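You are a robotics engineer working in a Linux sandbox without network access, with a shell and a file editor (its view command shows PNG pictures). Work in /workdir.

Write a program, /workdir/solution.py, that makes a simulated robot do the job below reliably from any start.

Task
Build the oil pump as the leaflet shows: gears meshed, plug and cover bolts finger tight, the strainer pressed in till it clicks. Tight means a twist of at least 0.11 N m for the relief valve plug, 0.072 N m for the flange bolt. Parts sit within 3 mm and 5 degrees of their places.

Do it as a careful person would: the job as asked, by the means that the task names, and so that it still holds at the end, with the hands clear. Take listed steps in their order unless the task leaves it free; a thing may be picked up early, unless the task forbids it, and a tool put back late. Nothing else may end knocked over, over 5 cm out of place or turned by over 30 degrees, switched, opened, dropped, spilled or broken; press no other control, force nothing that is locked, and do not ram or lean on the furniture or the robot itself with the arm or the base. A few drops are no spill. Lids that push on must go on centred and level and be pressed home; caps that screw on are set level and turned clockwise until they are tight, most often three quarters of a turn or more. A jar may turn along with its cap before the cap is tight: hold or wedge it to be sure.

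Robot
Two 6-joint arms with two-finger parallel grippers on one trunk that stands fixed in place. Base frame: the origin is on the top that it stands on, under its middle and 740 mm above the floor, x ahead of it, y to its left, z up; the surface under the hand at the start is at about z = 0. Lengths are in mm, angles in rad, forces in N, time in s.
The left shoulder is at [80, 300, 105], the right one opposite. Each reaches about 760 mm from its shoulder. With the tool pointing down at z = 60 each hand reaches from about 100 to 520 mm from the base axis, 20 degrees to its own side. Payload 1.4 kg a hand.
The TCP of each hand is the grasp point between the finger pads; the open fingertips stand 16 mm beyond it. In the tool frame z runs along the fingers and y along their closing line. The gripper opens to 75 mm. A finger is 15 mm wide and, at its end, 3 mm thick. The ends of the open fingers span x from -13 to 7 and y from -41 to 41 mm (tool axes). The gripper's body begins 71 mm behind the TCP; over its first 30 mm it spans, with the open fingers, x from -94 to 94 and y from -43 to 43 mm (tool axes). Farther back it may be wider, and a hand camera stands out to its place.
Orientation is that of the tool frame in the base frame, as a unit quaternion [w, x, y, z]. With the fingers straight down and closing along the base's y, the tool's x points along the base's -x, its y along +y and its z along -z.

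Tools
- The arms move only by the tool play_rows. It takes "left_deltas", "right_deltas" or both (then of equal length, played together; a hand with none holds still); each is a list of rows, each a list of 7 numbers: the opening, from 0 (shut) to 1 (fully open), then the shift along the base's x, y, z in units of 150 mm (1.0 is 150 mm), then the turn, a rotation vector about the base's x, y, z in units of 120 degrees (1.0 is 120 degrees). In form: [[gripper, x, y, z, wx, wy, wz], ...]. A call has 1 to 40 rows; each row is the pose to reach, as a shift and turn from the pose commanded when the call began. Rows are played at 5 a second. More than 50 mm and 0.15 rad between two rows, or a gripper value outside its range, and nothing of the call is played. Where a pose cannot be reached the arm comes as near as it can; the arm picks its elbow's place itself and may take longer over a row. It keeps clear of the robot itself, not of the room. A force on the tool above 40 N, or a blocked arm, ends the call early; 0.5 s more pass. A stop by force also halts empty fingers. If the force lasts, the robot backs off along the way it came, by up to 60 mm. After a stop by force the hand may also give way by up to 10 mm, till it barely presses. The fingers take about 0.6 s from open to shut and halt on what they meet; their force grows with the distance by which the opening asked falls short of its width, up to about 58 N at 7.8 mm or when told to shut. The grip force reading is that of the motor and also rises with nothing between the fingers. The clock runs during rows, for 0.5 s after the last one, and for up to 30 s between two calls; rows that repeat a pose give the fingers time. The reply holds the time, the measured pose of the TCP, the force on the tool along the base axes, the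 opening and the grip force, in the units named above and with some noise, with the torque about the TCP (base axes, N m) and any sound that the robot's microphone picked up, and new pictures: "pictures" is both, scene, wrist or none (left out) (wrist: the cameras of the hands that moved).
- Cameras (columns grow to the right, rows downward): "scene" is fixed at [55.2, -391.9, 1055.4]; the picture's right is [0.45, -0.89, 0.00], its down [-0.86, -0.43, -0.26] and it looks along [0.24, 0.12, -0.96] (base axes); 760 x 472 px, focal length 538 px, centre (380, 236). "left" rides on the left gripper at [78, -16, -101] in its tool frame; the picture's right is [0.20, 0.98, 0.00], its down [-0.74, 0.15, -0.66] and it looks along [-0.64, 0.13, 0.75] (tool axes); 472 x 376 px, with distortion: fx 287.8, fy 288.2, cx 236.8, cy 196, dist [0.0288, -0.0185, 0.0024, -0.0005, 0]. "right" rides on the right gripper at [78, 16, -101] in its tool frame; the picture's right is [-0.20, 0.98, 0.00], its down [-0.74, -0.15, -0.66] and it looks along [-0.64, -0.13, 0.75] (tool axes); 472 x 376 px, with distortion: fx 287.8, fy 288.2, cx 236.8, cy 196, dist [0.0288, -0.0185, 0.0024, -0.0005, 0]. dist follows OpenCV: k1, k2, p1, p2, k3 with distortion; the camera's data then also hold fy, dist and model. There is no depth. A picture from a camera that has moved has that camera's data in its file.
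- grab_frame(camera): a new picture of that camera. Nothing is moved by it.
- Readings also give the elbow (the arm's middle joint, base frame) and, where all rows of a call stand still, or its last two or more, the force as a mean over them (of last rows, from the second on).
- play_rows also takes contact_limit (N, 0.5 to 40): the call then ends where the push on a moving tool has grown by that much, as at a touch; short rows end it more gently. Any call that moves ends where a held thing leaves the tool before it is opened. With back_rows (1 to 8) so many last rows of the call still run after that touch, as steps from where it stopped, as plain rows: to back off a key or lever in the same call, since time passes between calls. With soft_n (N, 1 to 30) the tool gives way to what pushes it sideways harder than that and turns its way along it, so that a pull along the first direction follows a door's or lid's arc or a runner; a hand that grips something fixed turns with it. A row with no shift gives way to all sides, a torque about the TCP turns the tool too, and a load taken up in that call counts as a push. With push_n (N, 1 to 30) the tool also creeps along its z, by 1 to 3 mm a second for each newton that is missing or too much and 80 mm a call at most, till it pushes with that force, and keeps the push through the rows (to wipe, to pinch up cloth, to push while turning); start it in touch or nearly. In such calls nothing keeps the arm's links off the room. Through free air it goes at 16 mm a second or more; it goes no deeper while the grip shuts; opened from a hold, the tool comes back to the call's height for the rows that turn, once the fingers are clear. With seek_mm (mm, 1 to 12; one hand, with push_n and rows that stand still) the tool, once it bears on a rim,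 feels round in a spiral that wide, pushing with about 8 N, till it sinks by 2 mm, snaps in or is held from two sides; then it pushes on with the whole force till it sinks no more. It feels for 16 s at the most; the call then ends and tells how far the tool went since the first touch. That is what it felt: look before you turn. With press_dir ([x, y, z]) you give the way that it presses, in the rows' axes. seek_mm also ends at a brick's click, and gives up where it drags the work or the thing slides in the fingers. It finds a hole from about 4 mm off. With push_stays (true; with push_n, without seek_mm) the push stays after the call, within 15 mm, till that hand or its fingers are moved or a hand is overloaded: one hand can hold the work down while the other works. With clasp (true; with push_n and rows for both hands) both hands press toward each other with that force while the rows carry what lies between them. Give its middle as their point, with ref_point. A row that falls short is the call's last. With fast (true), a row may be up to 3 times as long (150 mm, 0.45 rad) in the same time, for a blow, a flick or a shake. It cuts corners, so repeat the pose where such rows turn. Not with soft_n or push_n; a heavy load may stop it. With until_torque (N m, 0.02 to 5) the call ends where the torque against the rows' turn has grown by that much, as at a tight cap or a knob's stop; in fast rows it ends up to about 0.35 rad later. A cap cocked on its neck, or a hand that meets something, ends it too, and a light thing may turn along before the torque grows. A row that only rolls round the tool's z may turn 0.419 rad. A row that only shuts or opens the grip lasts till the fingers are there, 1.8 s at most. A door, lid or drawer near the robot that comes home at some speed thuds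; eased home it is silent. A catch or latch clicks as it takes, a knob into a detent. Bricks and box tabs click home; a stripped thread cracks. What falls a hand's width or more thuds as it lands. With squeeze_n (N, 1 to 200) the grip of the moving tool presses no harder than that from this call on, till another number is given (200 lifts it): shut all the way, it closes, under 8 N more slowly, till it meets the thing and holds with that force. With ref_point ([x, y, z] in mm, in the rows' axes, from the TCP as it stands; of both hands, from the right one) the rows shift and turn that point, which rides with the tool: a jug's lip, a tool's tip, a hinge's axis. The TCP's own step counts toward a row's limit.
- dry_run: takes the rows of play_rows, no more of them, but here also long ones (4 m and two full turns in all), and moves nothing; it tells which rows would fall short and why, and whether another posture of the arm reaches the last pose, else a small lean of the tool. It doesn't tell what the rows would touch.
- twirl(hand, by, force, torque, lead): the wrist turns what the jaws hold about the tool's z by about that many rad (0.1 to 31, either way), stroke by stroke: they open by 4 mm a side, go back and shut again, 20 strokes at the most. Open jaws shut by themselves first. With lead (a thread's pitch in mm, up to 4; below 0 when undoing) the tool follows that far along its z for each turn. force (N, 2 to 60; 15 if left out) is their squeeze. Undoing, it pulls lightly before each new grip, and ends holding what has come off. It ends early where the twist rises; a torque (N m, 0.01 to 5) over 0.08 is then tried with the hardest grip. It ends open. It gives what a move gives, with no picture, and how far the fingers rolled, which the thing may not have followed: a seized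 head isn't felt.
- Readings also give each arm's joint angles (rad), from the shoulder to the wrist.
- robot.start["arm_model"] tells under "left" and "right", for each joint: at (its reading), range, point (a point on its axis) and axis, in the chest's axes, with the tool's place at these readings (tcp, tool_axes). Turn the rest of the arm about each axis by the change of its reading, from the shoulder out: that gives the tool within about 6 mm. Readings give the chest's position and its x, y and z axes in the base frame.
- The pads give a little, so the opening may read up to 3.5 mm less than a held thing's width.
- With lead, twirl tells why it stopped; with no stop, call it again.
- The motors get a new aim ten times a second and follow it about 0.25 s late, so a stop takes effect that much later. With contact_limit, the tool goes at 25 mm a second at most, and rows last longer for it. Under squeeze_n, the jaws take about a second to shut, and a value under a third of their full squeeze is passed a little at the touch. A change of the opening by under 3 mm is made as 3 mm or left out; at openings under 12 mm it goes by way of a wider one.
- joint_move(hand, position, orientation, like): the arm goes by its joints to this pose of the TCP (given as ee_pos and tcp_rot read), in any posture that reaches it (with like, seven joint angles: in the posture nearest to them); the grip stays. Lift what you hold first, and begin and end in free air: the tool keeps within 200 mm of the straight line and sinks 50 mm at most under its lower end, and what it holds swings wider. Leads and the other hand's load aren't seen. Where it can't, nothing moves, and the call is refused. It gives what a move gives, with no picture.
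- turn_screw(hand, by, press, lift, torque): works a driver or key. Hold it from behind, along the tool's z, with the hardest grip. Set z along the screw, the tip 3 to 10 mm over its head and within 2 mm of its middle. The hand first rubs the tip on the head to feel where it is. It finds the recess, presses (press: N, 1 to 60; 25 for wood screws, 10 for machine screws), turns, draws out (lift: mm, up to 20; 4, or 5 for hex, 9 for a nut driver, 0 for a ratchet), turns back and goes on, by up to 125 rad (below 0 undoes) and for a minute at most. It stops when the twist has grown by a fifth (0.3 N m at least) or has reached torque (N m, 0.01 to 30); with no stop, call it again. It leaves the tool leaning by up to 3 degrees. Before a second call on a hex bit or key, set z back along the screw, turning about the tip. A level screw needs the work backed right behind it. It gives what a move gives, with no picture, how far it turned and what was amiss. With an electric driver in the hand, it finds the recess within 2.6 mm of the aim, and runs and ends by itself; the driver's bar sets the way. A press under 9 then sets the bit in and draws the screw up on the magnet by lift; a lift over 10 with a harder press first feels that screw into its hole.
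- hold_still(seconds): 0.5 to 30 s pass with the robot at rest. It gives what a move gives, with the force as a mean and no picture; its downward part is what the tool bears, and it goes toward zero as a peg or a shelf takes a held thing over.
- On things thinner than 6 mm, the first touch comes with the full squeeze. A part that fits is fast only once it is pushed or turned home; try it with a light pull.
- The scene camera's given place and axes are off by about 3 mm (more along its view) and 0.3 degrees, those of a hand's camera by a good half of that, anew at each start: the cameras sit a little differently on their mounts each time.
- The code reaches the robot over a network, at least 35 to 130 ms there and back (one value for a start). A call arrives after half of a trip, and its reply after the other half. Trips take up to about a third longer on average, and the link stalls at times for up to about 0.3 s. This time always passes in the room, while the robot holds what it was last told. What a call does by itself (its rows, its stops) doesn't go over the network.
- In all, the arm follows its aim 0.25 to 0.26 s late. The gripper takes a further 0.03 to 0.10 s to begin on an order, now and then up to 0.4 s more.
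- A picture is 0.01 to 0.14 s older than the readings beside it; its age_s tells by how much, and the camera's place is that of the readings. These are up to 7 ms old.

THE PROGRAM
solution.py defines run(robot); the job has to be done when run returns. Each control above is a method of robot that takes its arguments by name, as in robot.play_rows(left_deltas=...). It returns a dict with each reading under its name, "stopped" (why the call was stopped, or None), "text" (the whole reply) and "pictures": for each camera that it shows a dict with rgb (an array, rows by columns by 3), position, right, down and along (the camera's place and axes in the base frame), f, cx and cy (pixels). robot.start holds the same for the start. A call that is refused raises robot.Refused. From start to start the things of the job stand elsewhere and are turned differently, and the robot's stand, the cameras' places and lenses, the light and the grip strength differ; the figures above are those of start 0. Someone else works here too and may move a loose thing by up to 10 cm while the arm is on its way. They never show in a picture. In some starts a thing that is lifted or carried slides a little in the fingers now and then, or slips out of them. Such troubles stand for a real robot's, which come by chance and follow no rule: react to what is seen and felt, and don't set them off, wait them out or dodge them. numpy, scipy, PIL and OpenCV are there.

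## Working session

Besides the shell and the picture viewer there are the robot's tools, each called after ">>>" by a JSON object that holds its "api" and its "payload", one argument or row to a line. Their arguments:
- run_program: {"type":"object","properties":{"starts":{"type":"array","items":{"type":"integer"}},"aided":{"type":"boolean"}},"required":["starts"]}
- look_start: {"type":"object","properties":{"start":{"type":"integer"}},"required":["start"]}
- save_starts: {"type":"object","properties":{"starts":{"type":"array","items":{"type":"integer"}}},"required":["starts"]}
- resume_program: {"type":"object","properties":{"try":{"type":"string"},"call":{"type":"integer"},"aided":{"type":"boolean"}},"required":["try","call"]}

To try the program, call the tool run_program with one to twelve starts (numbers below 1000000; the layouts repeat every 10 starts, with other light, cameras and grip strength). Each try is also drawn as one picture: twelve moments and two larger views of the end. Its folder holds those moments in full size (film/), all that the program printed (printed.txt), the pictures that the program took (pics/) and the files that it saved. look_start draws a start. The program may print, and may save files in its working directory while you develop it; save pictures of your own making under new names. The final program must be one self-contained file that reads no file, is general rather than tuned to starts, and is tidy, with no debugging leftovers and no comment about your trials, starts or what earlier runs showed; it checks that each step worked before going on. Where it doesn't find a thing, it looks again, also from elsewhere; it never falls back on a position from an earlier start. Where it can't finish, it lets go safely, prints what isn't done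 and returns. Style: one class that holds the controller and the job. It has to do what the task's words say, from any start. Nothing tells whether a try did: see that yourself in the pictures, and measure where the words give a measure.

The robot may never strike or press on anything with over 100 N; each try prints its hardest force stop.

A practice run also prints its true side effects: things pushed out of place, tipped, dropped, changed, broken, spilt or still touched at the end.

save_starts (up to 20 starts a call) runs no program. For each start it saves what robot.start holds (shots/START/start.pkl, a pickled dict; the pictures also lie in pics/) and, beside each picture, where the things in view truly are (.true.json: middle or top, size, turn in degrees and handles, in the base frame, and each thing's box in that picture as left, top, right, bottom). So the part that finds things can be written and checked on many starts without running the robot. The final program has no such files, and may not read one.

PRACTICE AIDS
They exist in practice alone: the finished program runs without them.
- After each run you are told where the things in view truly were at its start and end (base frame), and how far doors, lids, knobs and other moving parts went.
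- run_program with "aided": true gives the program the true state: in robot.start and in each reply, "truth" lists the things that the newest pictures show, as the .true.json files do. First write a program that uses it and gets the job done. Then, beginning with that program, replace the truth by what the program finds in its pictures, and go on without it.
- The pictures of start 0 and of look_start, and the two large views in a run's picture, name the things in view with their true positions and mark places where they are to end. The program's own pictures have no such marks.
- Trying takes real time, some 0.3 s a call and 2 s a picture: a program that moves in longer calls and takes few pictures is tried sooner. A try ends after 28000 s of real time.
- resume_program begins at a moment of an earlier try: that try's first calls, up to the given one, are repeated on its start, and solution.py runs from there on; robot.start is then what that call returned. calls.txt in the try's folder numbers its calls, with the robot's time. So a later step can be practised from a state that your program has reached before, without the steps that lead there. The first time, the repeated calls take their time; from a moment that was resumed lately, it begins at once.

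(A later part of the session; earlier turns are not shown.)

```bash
        turns = np.arange(0, PITCH if stand == "idler gear" else 2 * np.pi, max(1.3 * cell / size, 0.04))
        best = CONVINCING
        for _, guess in sweep(views, model, centre, reach, cell, turns):
            guess = pose([0, 0, self.bench]) @ guess
            seen = [len(showing(v, model, inv(self.camera(v)) @ guess, self.screens(v, stand))[0])
                    / norm((inv(self.camera(v)) @ guess)[:3, 3]) for v in views]
            where, share = self.match(views[np.argmax(seen)], stand, guess, 6, spread)
            if share > best:
                best, self.stands[stand] = share, where
        self.note("found", stand, best, self.stands.get(stand, pose())[:3, 3])
        return best > CONVINCING

    def seek(self, stand):
        """Looks all over the bench for a stand whose place is not known."""
        need(any(self.find(stand, self.look_around(*way)) for way in ROUNDS), f"the {stand} is not to be seen")

    def fit_mount(self, views):
        """Finds the camera's true place from the outline of the open fingers."""
        model, given, places = shape(gripper(views[0]["width"])), inv(self.mount), []
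        poses = given @ pose(grid(*[np.arange(-9, 9.1, 1.5)] * 3))
        start = poses[sum(rate(view, model, given, poses, []) for view in views[:3]).argmax()]
        for view in views:
            places.append(inv(refine(view, model, start, [], given, [5, 5, 5, 1e-5, 1e-5, 1e-5])[0])[:3, 3])
        self.mount[:3, 3] = np.median(places, axis=0)

    def fit_joints(self, view, sightings):
        """Adds the pump in a view to the sightings, and finds the joints' offsets from all of them."""
        def misses(x):
            pumps = forward(self.chain, angles + np.r_[0, x[:5]])[0] @ self.mount @ seen @ pose([0, 0, DECK])
            return np.r_[(difference(pumps, flat(*x[5:]) @ pose([0, 0, DECK])) * LEVER).ravel(), x[:5] / 0.04, x[7] / 8]

        pump = self.stands["pump"]
        where, share = self.match(view, "pump", pump, 24, UNSURE)
        if share > 0.7 and len(showing(view, shape(OPEN_DECK), inv(self.camera(view)) @ where, self.screens(view, "pump"))[0]) > 130:
            sightings.append((view["angles"], inv(self.camera(view)) @ where))
            angles, seen = map(np.array, zip(*sightings))
            x = least_squares(misses, np.r_[self.offsets[1:], pump[:3, 3], yaw_of(pump)], loss="soft_l1", x_scale="jac").x
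            self.offsets, self.bench, self.stands["pump"] = np.r_[0, x[:5]], x[7], flat(*x[5:])

    def survey(self):
        """Calibrates the camera and the joints on the pump, and finds everything else."""
        views, sightings = self.look_around(*ROUNDS[0]), []
        self.fit_mount(views)
        more = (view for way in ROUNDS[1:] for view in self.look_around(*way))
        need(any(self.find("pump", [view], spread=UNSURE) for view in itertools.chain(views[::-1], more)), "the pump is not to be seen")
        pump = self.stands["pump"]
        for roll, lean in ((0, 25), (50, 25), (70, 0), (0, 5), (-70, 0), (-50, 25)):
            yaw = self.bearing(pump) + rad(roll)
            self.travel(flat(*pump[:2, 3], 130, yaw) @ pose([25, 0, 0]) @ heading(0, rad(lean)), look=True)
            self.fit_joints(self.view, sightings)
        views += self.look_around(*ROUNDS[1]) + self.look_around(*ROUNDS[2])
        for view in views:
            self.fit_joints(view, sightings)
        self.note("calibrated", len(sightings), np.degrees(self.offsets[1:]), self.bench, self.mount[:3, 3])
        need(len(sightings) > 3, "the pump does not show well enough")
        for stand in ("bolt block", "parts block", "leaflet", "cover", "idler gear"):
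            self.find(stand, views)

E
cat > m5_run.py <<'E'
    # ------------------------------------------------------------ taking a part

    def turns_of(self, part):
        """The turns about its axis by which a part can be gripped; a loose hexagon turns itself in the fingers."""
        period = GRIPS[part["kind"]][2]
        fixed = period == PITCH or (period == np.pi / 3 and part["on"] != part["kind"])
        return np.arange(0, 2 * np.pi - 0.01, period if fixed else rad(15))

    def stations(self, kind):
        """Poses in which a part can be set down on a free spot of the bench, to be gripped anew."""
        radii, bearings = grid([270, 310, 350], rad(np.arange(-30, 71, 8))).T
        spots = np.c_[self.hub + radii[:, None] * np.c_[np.cos(bearings), np.sin(bearings)], np.full(len(radii), self.bench)]
        around = spots[:, None] + level(np.r_[disc(45, corners=8), disc(95, corners=12), [(0, 0)]], 15)
        spot = spots[(self.gaps(around, 0) * np.r_[[3] * 8, [1] * 12, 9]).sum(1).argmax()]
        if kind in ("cover", "idler gear"):
            return flat(*spot, yaw_of(self.stands["pump"]))[None]
        return flat(*spot, self.bearing(pose(spot)) + rad(np.arange(0, 360, 30))) @ resting(kind, GRIPS[kind][3][-2 if kind in THREADS or kind in ("strainer", "drive gear") else -1])

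    def plan_grip(self, part, seat):
        """The best grip on a part, its width, and where the part has to be set down on its way, if anywhere."""
        def either(costs):
            return costs if kind == "cover" else costs.min(-1, keepdims=True)

        kind = part["kind"]
        grips, widths, faults = grips_on(kind, self.turns_of(part))
        here = self.strain(self.where(part) @ grips, widths + 12 if kind != "strainer" else widths + 10, 25)
        there = faults + either(self.strain(self.stands["pump"] @ seat @ grips, widths + 6, 22))
        costs, station = here + there, None
        if part["on"] == kind and costs.min() > 24:
            stations = self.stations(kind)
            stops = either(self.strain(stations[:, None, None] @ grips, widths + 10, 15))
            onward = (stops + there).min((1, 2))
            onward = np.minimum(onward, 15 + ((stops[:, None] + stops).min((2, 3)) + onward).min(1))
            detours = 15 + here + stops + onward[:, None, None]
            if detours.min() < costs.min():
                costs, station = detours[detours.min((1, 2)).argmin()], stations[detours.min((1, 2)).argmin()]
        lean, turn = np.unravel_index(costs.argmin(), costs.shape)
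        self.note("grip", kind, np.degrees(np.r_[LEANS, 9, 9][lean]), turn, costs.min(), here[lean, turn], station is not None)
        need(costs.min() < HOPELESS, f"the {kind} is out of reach")
        return grips[lean, turn], widths[lean, 0], station

    def see_source(self, part, slack):
        """Measures a part that is to be taken. Tells whether it is where it was."""
        if not self.see(part["on"], slack):
            return False
        period = GRIPS[part["kind"]][2]
        if part["on"] in STOCK and period:
            self.see_part(part, SOCKETED, grid([0], [0], [0], [0], [0], np.linspace(-period / 2, period / 2, 13)))
        return True

    def come_over(self, part, seat):
        """Brings the open hand above a part, following its stand if that has been moved."""
        stand = part["on"]
        for _ in range(4):
            if stand not in self.stands:
                self.seek(stand)
            self.look_at(carry(self.where(part), [grip_axis(part["kind"])])[0])
            if self.see_source(part, 12):
                return
            self.note("MOVED", stand)
            if stand == part["kind"] and (stand not in ("cover", "idler gear") or tilt_of(part["at"]) > 0.1):
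                part.update(on=None, at=self.where(part))
                break
            need(stand != "pump", "the pump is not to be seen")
            self.find(stand, [self.view], self.stands[stand][:2, 3], 130)
        need(False, f"the {stand} is not where it was")

    def take(self, part, seat):
        """Picks a part up. Returns where it has to be set down to be gripped anew, if anywhere."""
        kind, stand = part["kind"], part["on"]
        self.come_over(part, seat)
        grip, width, station = self.plan_grip(part, seat)
        tall = carry(self.where(part), corners_of(kind))[:, 2].max() - carry(self.where(part) @ grip, [TIP])[0, 2]
        above = pose([0, 0, tall + 7])
        self.travel(above @ self.where(part) @ grip, width + 12)
        self.settle(above @ self.where(part) @ grip, look=True)
        need(self.see_source(part, 4), f"the {stand} has moved")
        if norm(difference(above @ self.where(part) @ grip, self.tool())[:2]) > 3:
            self.settle(above @ self.where(part) @ grip, 2.5)
        self.settle(self.where(part) @ grip, 1.3)
        self.grip(0, look=True)
        self.see(stand)
        self.note("shut", self.width(), self.state["right_finger_force"], twist(inv(self.where(part) @ grip) @ self.tool()))
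        need(-4.5 < self.width() - width < (3 if stand == kind else 1), f"the fingers did not shut on the {kind}")
        sunk = max({"pump": DECK + LID, kind: 0}.get(stand, BLOCK_TOP) - part["at"][2, 3], 0)
        at = inv(self.tool()) @ self.where(part)
        if kind != "cover":
            period = GRIPS[kind][2] or 1e-3
            at = at @ flat(0, 0, 0, period * np.round(np.arctan2(-at[1, 0], at[1, 1]) / period))
        part.update(on="hand", at=at, width=self.width(), shows=0.0)
        self.doubt = 0.5
        self.rise(sunk + 6, 3, 0.7)
        self.rise(14, look=True)
        self.see_held(part)
        return station

    def see_held(self, part):
        """Measures how a part sits in the fingers; it may have slid in them."""
        before, near = part["at"], np.linspace(-2.1, 2.1, 7) if not part["shows"] else [-0.7, 0, 0.7]
        share = self.see_part(part, HELD, grid(near, near, [0], [0], [0], [0]))
        if share < max(0.55, 0.8 * part["shows"]):
            slid = dict(part, at=before)
            swing = inv(before)[:3, 1]
            slides = [np.r_[inv(before)[:3, :3] @ [x, 0, z], angle * swing]
                      for x, z, angle in grid(np.arange(-4, 4.1), [-2, 0, 2, 4, 6], rad(np.arange(-24, 25, 3)))]
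            fitted, part["at"] = part["at"], before
            better = self.see_part(part, SLID, slides, share + 0.08)
            if better <= share + 0.08:
                part["at"] = fitted
            self.note("SLID?", share, better)
            share = max(share, better)
        part["shows"] = max(share, (part["shows"] + share) / 2)

    def let_go(self, part, stand, rest):
        opening = self.width() + 9.5
        part.update(on=stand, at=rest)
        self.grip(opening)
        self.doubt = 0.5
        self.rise(32, look=True)

    def set_down(self, part, station):
        """Lays the held part on the bench."""
        kind = part["kind"]
        station = self.handiest(part, station)
        self.travel(pose([0, 0, 14]) @ station @ inv(part["at"]), look=True)
        self.see_held(part)
        self.settle(pose([0, 0, 8]) @ station @ inv(part["at"]), 2.5)
        self.rise(-11, 1.5, 0.3)
        self.stands[kind] = flat(*station[:2, 3], self.bench)
        self.let_go(part, kind, inv(self.stands[kind]) @ station)
        if kind not in ("cover", "idler gear"):
            part.update(on=None, at=station)

    # ------------------------------------------------------------ fitting a part

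    def seat_for(self, kind, axis, height):
        """The pose of a part in its hole; the idler is turned to mesh with the drive gear."""
        drive = next(part for part in self.parts if part["kind"] == "drive gear")
        return flat(*axis, height, PITCH / 2 - yaw_of(drive["at"]) if kind == "idler gear" else 0)

    def handiest(self, part, goal):
        """Of the turns in which the held part fits a place, the one that suits the arm best."""
        goals = goal @ flat(0, 0, 0, np.arange(0, 2 * np.pi - 0.01, GRIPS[part["kind"]][2] if "gear" in part["kind"] or part["kind"] == "cover" else rad(15)))
        return goals[self.strain(goals @ inv(part["at"]), self.width() + 7, 18).argmin()]

    def over(self, part, seat, height):
        """The tool's pose with the held part some way above a seat."""
        return self.stands["pump"] @ seat @ pose([0, 0, height]) @ inv(part["at"])

    def off(self, part, seat):
        return twist(inv(self.stands["pump"] @ seat) @ self.where(part))

    def hover(self, part, seat):
        for _ in range(3):
            self.settle(self.over(part, seat, 3.5), pivot=part["at"][:3, 3], look=True)
            need(self.see("pump", 3), "the pump is not to be seen")
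            self.see_held(part)
            self.note("hover", self.off(part, seat))
            if norm(self.off(part, seat)[:2]) < 1.3:
                break

    def sink(self, part, seat, depth):
        """Rocks the held part down into its hole. Tells how deep it went."""
        line = self.line(self.over(part, seat, -depth), 1.0)
        self.steer(np.r_[line, [line[-1]] * 3], part["at"][:3, 3], np.r_[np.ones(len(line)), 0.7, 0.4, 0], look=True)
        self.see("pump")
        self.note("sunk", depth, self.off(part, seat), self.state["right_force"])
        return -self.off(part, seat)[2]

    def insert(self, part, seat, depth):
        """Carries the held part to the pump and leads it from the hole's mouth down to a seat. Returns the mouth."""
        kind = part["kind"]
        seat = inv(self.stands["pump"]) @ self.handiest(part, self.stands["pump"] @ seat) @ pose([0, 0, depth])
        self.travel(self.over(part, seat, max(DECK - seat[2, 3], 0) + 14), look=True)
        need(self.see("pump", 8), "the pump is not to be seen")
        self.see_held(part)
        for aside in FEELING:
            self.hover(part, seat)
            aim = seat @ pose([*aside, 0])
            if (depth < 9 or self.sink(part, aim, 6) > 3) and self.sink(part, aim, depth + 2.5 * (kind in THREADS)) > depth - 3:
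                return seat
        need(False, f"the {kind} does not go in")

    def press_home(self, part, seat, depth):
        """Pushes the held part on till it clicks."""
        for beyond in (7, 11, 15, 19):
            if not self.clicked:
                self.sink(part, seat, depth + beyond)
        self.steer(self.line(self.over(part, seat, -depth - 1), 2), TIP, 0)

    def shows_colour(self, part, heights):
        """The share of points on a part's axis, at these heights on the pump, that have its colour."""
        points = carry(inv(self.camera(self.view)) @ self.stands["pump"], [(*part["at"][:2, 3], z) for z in heights])
        colours = read(self.view["colours"], project(self.view, points))
        return np.mean(likeness(colours, shape(PARTS[part["kind"]])["colours"][0]) > 0.3)

    def check_seat(self, part):
        """Makes sure from the newest picture that a part has come to rest where it should."""
        kind, rest = part["kind"], part["at"]
        need(self.see("pump", 4, part), "the pump is not to be seen")
        if kind in ("plunger", "spring"):
            self.note("proud", self.shows_colour(part, range(78, 88)))
            return need(self.shows_colour(part, range(78, 88)) < 0.3, f"the {kind} stands out of the tower")
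        reach = min(GRIPS[kind][2] / 2, 0.06 if kind == "cover" else 1)
        near = [-0.7, 0, 0.7]
        share = self.see_part(part, [0.6, 0.6, 1.5, 0.005, 0.005, 0.01 + reach],
                              grid(near, near, [0], [0], [0], np.linspace(-reach, reach, 13 if reach else 1)))
        self.note("seated", share, twist(inv(rest) @ part["at"]))
        need(share > 0.4 and part["at"][2, 3] < rest[2, 3] + 2.5, f"the {kind} is not in its seat")

E
sed -n '/# -* screwing/,/# -* the whole job/p' old/m5_run.py | head -n -1 | sed 's/self.play(self.aim\[None\], opening=(1.16 \* GRIPS\[part\["kind"\]\]\[0\] + 9) \/ 75)/self.grip(1.16 * GRIPS[part["kind"]][0] + 9)/; s/self.play(self.aim\[None\], opening=0.0)/self.grip(0)/; s/opening=(1.16 \* GRIPS\[kind\]\[0\] + 9) \/ 75/1.16 * GRIPS[kind][0] + 9/; s/turns=np.linspace(-0.5, 0.5, 13)/grid([0], [0], [0], [0], [0], np.linspace(-0.5, 0.5, 13))/; s/self.let_go(part, part\["at"\])/self.let_go(part, "pump", part["at"])/; s/self.state\["right_gripper_width"\]/self.width()/g' > m6_screw.py
cat > m7_all.py <<'E'
    # ------------------------------------------------------------ the whole job

    def place(self, part, axis, mouth, loose, home):
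        """Brings a part from wherever it is into its seat."""
        kind = part["kind"]
        seat = self.seat_for(kind, axis, loose)
        for _ in range(5):
            if part["on"] is None:
                self.hunt(part)
            station = None if part["on"] == "hand" else self.take(part, seat)
            if station is None:
                break
            self.set_down(part, station)
        need(part["on"] == "hand", f"no grip on the {kind} suits its seat")
        self.clicked = False
        seat = self.insert(part, seat, mouth - loose)
        if kind == "strainer":
            self.press_home(part, seat, mouth - loose)
        self.let_go(part, "pump", pose([0, 0, (loose if kind in THREADS else home) - mouth]) @ seat)
        need(self.clicked or kind != "strainer", "the strainer does not click")
        self.check_seat(part)

    def fit(self, kind, axis, mouth, loose, home):
        """One step of the leaflet."""
        part = next(part for part in self.parts if part["kind"] == kind and part["on"] != "pump")
        for again in range(4):
            try:
                self.place(part, axis, mouth, loose, home)
                break
            except RuntimeError as trouble:
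                self.note("TROUBLE", trouble)
                need(again < 3 and part["on"] not in ("pump", None), trouble)
                if part["on"] != "hand":
                    self.grip(max(self.width() + 9, self.opening))
                self.rise(30)
        if kind == "bolt":
            cover = next(part for part in self.parts if part["kind"] == "cover")
            self.see("pump", 2, cover)
            self.see_part(cover, [1, 1, 0.3, 0.002, 0.002, 0.05], grid([-0.7, 0, 0.7], [-0.7, 0, 0.7], [0], [0], [0], np.linspace(-0.04, 0.04, 9)))
            self.see("pump")
        if kind in THREADS:
            self.tighten(part, home)

    def build(self):
        self.park_left()
        self.survey()
        for step in STEPS:
            self.fit(*step)
        self.rise(40)


def run(robot):
    PumpBuilder(robot).build()
E
cat > build.sh <<'E'
#!/bin/sh
# usage: build.sh [dev footer files...]
cd /workdir/dev
if [ $# -eq 0 ]; then cat m[0-9]_*.py | grep -v '^ *self\.note(' | python3 -c "import sys; print(sys.stdin.read().replace('    def note(self, *what):\n        pass\n\n',''),end='')" > ../solution.py
else cat m[0-9]_*.py devlog.py "$@" > ../solution.py; fi
python3 -m py_compile ../solution.py
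E
mv m4_old.py old/
python3 - <<'E'
s=open('lib.py').read()
a=s.index("for _f in"); b=s.index("np.set_printoptions")
s=s[:a]+"import glob\nexec(compile(''.join(open(f).read() for f in sorted(glob.glob(_d+'/m[0-9]_*.py'))),'/workdir/solution.py','exec'))\n"+s[b:]
s=s.replace("    for s,W in j.stands.items():\n","    for s,W in dict(j.stands,hand=None).items():\n").replace("j.state=log[n-1][2]; p=","j.stands.pop('hand',0); j.state=log[n-1][2]; p=")
open('lib.py','w').write(s)
E
cat > t9.py <<'E'
from lib import *
import time
np.set_printoptions(precision=0)
PumpBuilder.note=lambda s,*w: print(*[round(float(x),1) if isinstance(x,float) else x for x in w],end='; ')
for s in (1,4,9):
    j=moment(f'021_start{s}',17); j.opening=75; j.body=shape(MAST + [prism(disc(66, *j.hub * [1, side], 16), 0, 165) for side in (1, -1)])
    def play(path,opening=None,**k):
        T=j.tool_at(path); print(f'rows {len(path)} zmax {T[:,2,3].max():.0f} room {j.room(path,40)[2:-2].min():.0f}',end='; '); j.aim=path[-1]; return True
    j.play=play
    for kind,axis,mouth,loose,home in STEPS:
        p=next(p for p in j.parts if p['kind']==kind and p['on']!='pump'); seat=j.seat_for(kind,axis,loose); t=time.time()
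        j.look_at(carry(j.where(p),[grip_axis(kind)])[0])
        g,w,st=j.plan_grip(p,seat); j.travel(pose([0,0,20])@j.where(p)@g,w+12); p.update(on='hand',at=inv(g)); j.opening=0; j.state['right_gripper_width']=w; j.aim=j.lifted(j.aim,10)
        S=j.handiest(p,j.stands['pump']@seat); j.travel(pose([0,0,mouth-loose+14+max(DECK-mouth,0)])@S@g); p.update(on='pump',at=flat(*axis,home)); j.aim=j.lifted(j.aim,10); print('%.1fs'%(time.time()-t))
E
python3 t9.py 2>&1 | cut -c1-170
```

```text
Traceback (most recent call last):
  File "/workdir/dev/t9.py", line 12, in <module>
    j.look_at(carry(j.where(p),[grip_axis(kind)])[0])
    ~~~~~~~~~^^^^^^^^^^^^^^^^^^^^^^^^^^^^^^^^^^^^^^^^
  File "/workdir/solution.py", line 918, in look_at
    def plan_grip(self, part, seat):
        ^^^^^^^^^^^^^^^^^^^^^^^^^^^^
  File "/workdir/solution.py", line 795, in travel
    steps, pixels = np.linspace(-slack, slack, 9), slack / 4 * view["focal"][0] / norm(prior[:3, 3])
     ^^^^^^^^^^^^^^^^^^^^^^^^^^^^^^^^^^^^^^^^^^^^^^^^^^^^^^^^^^^^^^^^^^^^^^^^^^^^^^^^^
  File "/workdir/dev/t9.py", line 8, in play
    T=j.tool_at(path); print(f'rows {len(path)} zmax {T[:,2,3].max():.0f} room {j.room(path,40)[2:-2].min():.0f}',end='; '); j.aim=path[-1]; return True
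                                                                                ~~~~~~~~~~~~~~~~~~~~~~~~~^^
ValueError: zero-size array to reduction operation minimum which has no identity
```

```bash
cd /workdir; ls dev; wc -l dev/m*.py
```

```text
004_start0.pkl
004_start20.pkl
ba0.pkl
ba0.py
ba1.py
base.py
bl.py
build.sh
cal.pkl
devlog.py
e1.py
e2.py
e3.py
e4.py
em0.py
em1.py
fing0.py
fing1.py
fits.pkl
fitshape.py
kin.py
lib.py
m0_head.py
m1_shapes.py
m2_vision.py
m3_arm.py
m4_job.py
m5_run.py
m6_screw.py
m7_all.py
mos.py
old
ov.py
plot.py
pm.py
seestat.py
stats.py
t1.py
t2.py
t3.py
t4.py
t5.py
t6.py
t7.py
t8.py
t9.py
tools.py
x1.py
x10.py
x11.py
x12.py
x13.py
x14.py
x15.py
x16.py
x2.py
x3.py
x4.py
x5.py
x6.py
x7.py
x8.py
x9.py
xh.py
   76 dev/m0_head.py
  209 dev/m1_shapes.py
  241 dev/m2_vision.py
   55 dev/m3_arm.py
  416 dev/m4_job.py
  210 dev/m5_run.py
   72 dev/m6_screw.py
   53 dev/m7_all.py
   11 dev/mos.py
 1343 total
```

```bash
cd /workdir/dev; cat m0_head.py m1_shapes.py
```

```text
"""Builds the oil pump with the right arm, guided by its hand camera.

Every thing is described as a few upright prisms. Their edges are matched to the
pictures, which gives each thing's pose next to the fingers. Lengths are in mm.
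"""
import itertools

import cv2
import numpy as np
from scipy.ndimage import map_coordinates
from scipy.optimize import least_squares
from scipy.spatial import ConvexHull
from scipy.spatial.transform import Rotation

inv = np.linalg.inv
norm = np.linalg.norm
rad = np.radians


# ---------------------------------------------------------------- poses

def pose(place=(0, 0, 0), turn=(0, 0, 0)):
    """4 x 4 pose(s) from places and rotation vectors."""
    place, turn = np.asarray(place, float), np.asarray(turn, float)
    out = np.zeros(np.broadcast_shapes(place.shape, turn.shape)[:-1] + (4, 4))
    out[..., :3, :3] = Rotation.from_rotvec(turn.reshape(-1, 3)).as_matrix().reshape(turn.shape + (3,))
    out[..., :3, 3] = place
    out[..., 3, 3] = 1
    return out


def frame(place, axes):
    """Pose from a place and three roughly orthogonal axes."""
    left, _, right = np.linalg.svd(np.array(axes, float).T)
    out = pose(place)
    out[:3, :3] = left @ right
    return out


def flat(x, y, z=0.0, yaw=0.0):
    """Upright pose(s)."""
    x, y, z, yaw = np.broadcast_arrays(x, y, z, yaw)
    return pose(np.stack([x, y, z], -1), np.stack([0 * yaw, 0 * yaw, yaw], -1))


def twist(poses):
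    """Places and rotation vectors of pose(s), as six numbers each."""
    turns = Rotation.from_matrix(poses[..., :3, :3].reshape(-1, 3, 3)).as_rotvec()
    return np.concatenate([poses[..., :3, 3], turns.reshape(poses.shape[:-2] + (3,))], -1)


def nudge(six):
    six = np.asarray(six, float)
    return pose(six[..., :3], six[..., 3:])


def carry(poses, points):
    """The points as the pose(s) place them."""
    return np.asarray(points, float) @ np.swapaxes(poses[..., :3, :3], -1, -2) + poses[..., None, :3, 3]


def yaw_of(where):
    return np.arctan2(where[1, 0], where[0, 0])


def tilt_of(where):
    return np.arccos(np.clip(where[2, 2], -1, 1))


def wrap(angle, period=2 * np.pi):
    return (angle + period / 2) % period - period / 2


def grid(*axes):
    return np.array(list(itertools.product(*axes)), float)


# ---------------------------------------------------------------- shapes

# Colours as log(red / green), log(blue / green), the grey of the fingers being zero.
GREY, BENCH, WOOD = (0.0, 0.0), (0.16, -0.16), (0.18, -0.32)
BLUE, BRASS, RED = (-0.34, 0.27), (0.22, -0.85), (0.9, 0.0)


def disc(radius, x=0.0, y=0.0, corners=32, phase=0.0):
    angles = phase + np.arange(corners) * 2 * np.pi / corners
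    return np.c_[x + radius * np.cos(angles), y + radius * np.sin(angles)]


def slab(x0, x1, y0, y1, corner=0.0):
    centres = [(x1 - corner, y1 - corner), (x0 + corner, y1 - corner),
               (x0 + corner, y0 + corner), (x1 - corner, y0 + corner)]
    steps = np.linspace(0, 1, 6) if corner else [0]
    return np.array([(x + corner * np.cos((k + s) * np.pi / 2), y + corner * np.sin((k + s) * np.pi / 2))
                     for k, (x, y) in enumerate(centres) for s in steps])


def hull(corners):
    """A convex solid that hides things and is kept clear of."""
    return {"corners": np.asarray(corners, float), "faces": np.unique(ConvexHull(corners).equations.round(4), axis=0)}


def stroke(path, spacing, least=1):
    """A visible edge along a path, as points with their directions."""
    path = np.asarray(path, float)
    steps = np.diff(path, axis=0)
    lengths = norm(steps, axis=1)
    ends = np.r_[0, np.cumsum(lengths)]
    count = max(least, int(round(ends[-1] / spacing)))
    at = (np.arange(count) + 0.5) * ends[-1] / count
    leg = np.searchsorted(ends, at) - 1
    along = steps[leg] / lengths[leg, None]
    return {"points": path[leg] + along * (at - ends[leg])[:, None], "along": along}


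def level(outline, z):
    return np.c_[outline, np.full(len(outline), float(z))]


def rim(outline, z, spacing=2.0):
    return stroke(level(np.r_[outline, outline[:1]], z), spacing, 16)


def prism(outline, low, high):
    return hull(np.r_[level(outline, low), level(outline, high)])


def rod(radius, low, high, x=0.0, y=0.0, rims=(0, 1)):
    """A cylinder: its solid, its sides and those of its two rims that show."""
    return ([prism(disc(radius, x, y, 16), low, high), {"side": np.array([[x, y, low], [x, y, high]]), "radius": radius}]
            + [rim(disc(radius, x, y), (low, high)[k], 1.5) for k in rims])


def pin(radius, low, high, bevel):
    """A cylinder with a bevel round its top."""
    return rod(radius, low, high - bevel) + [rim(disc(radius - bevel), high, 1.5)]


def nut(flats, low, high, bevel):
    outline, top = (disc(across / np.sqrt(3), corners=6) for across in (flats, flats - 2 * bevel))
    return [prism(outline, low, high - bevel), rim(outline, low, 1.5), rim(outline, high - bevel, 1.5), rim(top, high, 1.5)]


def paint(colour, places, z):
    return {"spots": level(np.array(places, float), z), "colour": colour}


def moved(pieces, where):
    """The pieces of a shape, put at a pose."""
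    out = [dict(piece) for piece in pieces]
    for piece in out:
        for key in piece.keys() & {"corners", "points", "side", "spots"}:
            piece[key] = carry(where, piece[key])
        if "along" in piece:
            piece["along"] = piece["along"] @ where[:3, :3].T
        if "faces" in piece:
            piece["faces"] = piece["faces"] @ inv(where)
    return out


def bulk(pieces):
    """Only the solids of a shape."""
    return [piece for piece in pieces if "corners" in piece]


def shape(pieces):
    """Gathers pieces into the arrays that matching and clearance work on."""
    def pile(rows, *size):
        return np.concatenate([np.zeros((0,) + size)] + list(rows))

    solids = [p["faces"] for p in bulk(pieces)]
    painted = [p for p in pieces if "spots" in p]
    return {"points": pile((p["points"] for p in pieces if "points" in p), 3),
            "along": pile((p["along"] for p in pieces if "points" in p), 3),
            "sides": [(p["side"], p["radius"]) for p in pieces if "side" in p],
            "spots": pile((p["spots"] for p in painted), 3),
            "colours": pile((np.tile(p["colour"], (len(p["spots"]), 1)) for p in painted), 2),
            "solids": [p["corners"] for p in bulk(pieces)], "faces": pile(solids, 4),
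            "firsts": np.cumsum([0] + [len(faces) for faces in solids])[:-1]}


PITCH = 2 * np.pi / 8
TOOTH = [(10.9, 2.5), (14.0, 2.86), (16.2, 2.63), (18.0, 1.9), (20.1, 0.78)]


def gear(low, high):
    """Eight teeth, the first of them along x."""
    flank = np.array(TOOTH)
    tooth = np.r_[flank * [1, -1], flank[::-1]]
    teeth = [carry(flat(0, 0, 0, k * PITCH), level(tooth, 0))[:, :2] for k in range(8)]
    tips = [outline[4:6].mean(0) for outline in teeth]
    return ([prism(outline, low, high) for outline in teeth]
            + [prism(disc(11.1, corners=16), low, high), rim(np.concatenate(teeth), high, 1.6),
               rim(np.concatenate(teeth), low, 2.4), paint(GREY, disc(9, corners=8), high)]
            + [stroke([(*tip, low + 2), (*tip, high - 2)], 5) for tip in tips])


BOLT_HOLES = [(40, 28), (-40, -28), (40, -28), (-40, 28)]
DOWEL_HOLES = [(-18, 31), (18, 31)]
DRIVE_AXIS, IDLER_AXIS, TOWER, BOSS = (-16.17, 0), (16.17, 0), (82, 0), (0, -16)
FLOOR, DECK, LID, BOSS_TOP, BLOCK_TOP = 46.0, 72.0, 8.0, 26.0, 22.0
FLANGE = slab(-52, 52, -40, 40, 12.3)

# Each part has its origin in the middle of its underside.
PARTS = {
    "spindle": pin(5.96, 0.8, 43, 0.9) + [paint(GREY, disc(3, corners=3), 43)],
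    "drive gear": rod(5.96, 0.5, 28, rims=(0,)) + gear(28.2, 53.6),
    "idler gear": gear(0.2, 25.8) + [rim(disc(6.3), 25.8, 1.5), paint(BENCH, disc(36, corners=8), 0)],
    "plunger": (rod(7.85, 0.8, 8.3) + rod(6, 8.3, 15.5, rims=()) + pin(7.85, 15.5, 22, 0.9)
                + [paint(BRASS, disc(3, corners=6), 22)]),
    "spring": rod(6.85, 1.0, 25.3, rims=(0,)) + [paint(RED, disc(5, corners=6), 24)],
    "plug": rod(7.9, 0.4, 8, rims=(0,)) + nut(22.1, 8.5, 20, 0.9) + [paint(GREY, disc(5, corners=3), 20)],
    "dowel": pin(5.0, 1.0, 20, 1.0) + [paint(GREY, disc(1.5, corners=2), 20)],
    "cover": ([prism(FLANGE, 0, LID), rim(FLANGE, LID, 4), rim(FLANGE, 0.2, 6), rim(disc(8.1, *BOSS), BOSS_TOP - 1.0),
               paint(GREY, slab(-28, 28, -28, 14, 14)[::2], LID), paint(BENCH, slab(-68, 68, -56, 56, 40)[::2], 0)]
              + rod(13.9, LID, BOSS_TOP - 0.8, *BOSS)
              + [rim(disc(4.4, *at), LID) for at in BOLT_HOLES] + [rim(disc(5.2, *at), LID) for at in DOWEL_HOLES]),
    "bolt": (rod(3.9, 0.4, 16, rims=(0,)) + rod(8.25, 16.3, 18.4) + nut(13.1, 18.4, 26, 0.7)
             + [paint(BRASS, disc(3, corners=4), 25)]),
    "strainer": (rod(7.9, 0.5, 14, rims=(0,)) + rod(11.5, 14.3, 18) + rod(7.9, 18, 60, rims=()) + rod(28.5, 60.3, 69.4)
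                 + [rim(disc(25.6), 70), paint(GREY, disc(18, corners=8), 70)]),
}

PLATE = slab(-94.1, 124.5, -64.5, 64.5)
BODY = ([prism(PLATE, 0, 7.9), rim(PLATE, 7.9, 6), prism(slab(-54, 54, -42, 42, 12), 8, FLOOR),
         prism(slab(-73, -50, -19, 19), 8, 48), prism(slab(50, 70, -15, 15), 8, 60),
         rim(disc(8.3, *TOWER), 71.6), paint(BLUE, slab(-84, 114, -55, 55, 10)[::2], 8),
         paint(GREY, disc(12, *TOWER, 4), DECK)]
        + [prism(slab(*wall), FLOOR, DECK) for wall in
           ((-44, 44, 20, 40), (-44, 44, -40, -20), (37, 52, -32, 32), (-52, -37, -32, 32))]
        + rod(15.85, 32, 71.6, *TOWER, rims=(1,)))
OPEN_DECK = ([rim(FLANGE, DECK, 4), paint(GREY, slab(-45, 45, -33, 33, 25)[::2], DECK)]
             + [stroke(level(disc(20.43, corners=40, phase=np.pi)[8:33] * [side, 1] + [side * 16.17, 0], DECK), 2.5)
                for side in (1, -1)]
             + [rim(disc(4.21, *at), DECK) for at in BOLT_HOLES] + [rim(disc(5.1, *at), DECK) for at in DOWEL_HOLES])

BLOCK_OUTLINE = slab(-85, 85, -58, 58, 4)
BLOCK = [prism(BLOCK_OUTLINE, 0, BLOCK_TOP), rim(BLOCK_OUTLINE, BLOCK_TOP, 4),
         paint(WOOD, grid((-75, -25, 28, 75), (-49, 0, 49)), BLOCK_TOP)]
# What stands in each block: the part, its place and the radius of its hole.
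STOCK = {
    "parts block": [("spindle", (5, 28, 8), 6.5), ("drive gear", (-50, 28, 6), 6.5), ("plunger", (55, 28, 14), 8.5),
                    ("spring", (55, -30, 12), 7.5), ("dowel", (-50, -30, 14), 5.5), ("dowel", (0, -30, 14), 5.5)],
    "bolt block": ([("plug", (-50, 25, 17), 8.5), ("strainer", (35, 22, 9), 8.5)]
                   + [("bolt", (x, -33, 12), 4.5) for x in (-60, -20, 20, 60)]),
}

SHEET = np.array([(-210, -96, 0), (210, -96, 0), (210, 56, 265), (-210, 56, 265)])
LEAFLET = [hull(np.r_[SHEET, [(-210, 96, 0), (210, 96, 0)]]), stroke(np.r_[SHEET, SHEET[:1]], 8),
           paint(BENCH, [(-230, -96), (230, -96)], 0)]

STANDS = {block: BLOCK + [rim(disc(radius, *place[:2]), BLOCK_TOP) for _, place, radius in STOCK[block]] for block in STOCK}
STANDS.update(pump=BODY, leaflet=LEAFLET)
MAST = [prism(disc(55, corners=12), 0, 60), prism(disc(35, corners=12), 60, 600)]

# One finger in tool axes, its pad at y = 0: for each z, its back edge and its thickness.
FINGER = np.array([(16, -2, 2.0), (12.5, -7.5, 2.7), (6, -13, 4.0), (0, -16, 5.3), (-8, -19, 6.7),
                   (-34, -42, 17.0), (-52, -66, 25.0), (-72, -90, 25.0)])
FRONT = 6.8


def gripper(width):
    """The fingers at an opening, and the rails behind them."""
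    pieces = [prism(slab(-94, 16, -48, 48), -100, -64), prism(slab(-20, 20, -width / 2 - 28, 36 - width / 2), -80, -58)]
    for side in (1, -1):
        cuts = [[(x, side * (width / 2 + y), z) for x in (FRONT, back) for y in (0, thick)] for z, back, thick in FINGER]
        corners = np.array(cuts)
        pieces += [hull(corners[:5].reshape(-1, 3)), hull(corners[4:].reshape(-1, 3)),
                   stroke(corners[:6, 1], 1.5), stroke(corners[:5, 2], 2), stroke(corners[0, :2], 1, 4)]
    return pieces


def hand_balls():
    """Balls that stand for the shut hand when its clearance is reckoned: centre, radius and the share of the opening."""
    depths = np.r_[16, 13, 10, 6, 0:-73:-8]
    backs, thicks = (np.interp(-depths, -FINGER[:, 0], FINGER[:, k]) for k in (1, 2))
    fingers = [(x, side * y, z, max(0, -z / 12), side / 2) for z, back, thick in zip(depths, backs, thicks)
               for x in np.linspace(back, FRONT, 4) for y in (0, thick) for side in (1, -1)]
    body = grid(np.linspace(-78, 0, 4), np.linspace(-35, 35, 4), [-84], [26], [0])
    heel = grid([-84], np.linspace(-30, 30, 4), [-58], [12], [0])
    camera = grid([25, 50, 78], [16], [-102], [22], [0])
    return np.r_[fingers, body, heel, camera]


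HAND = hand_balls()
```

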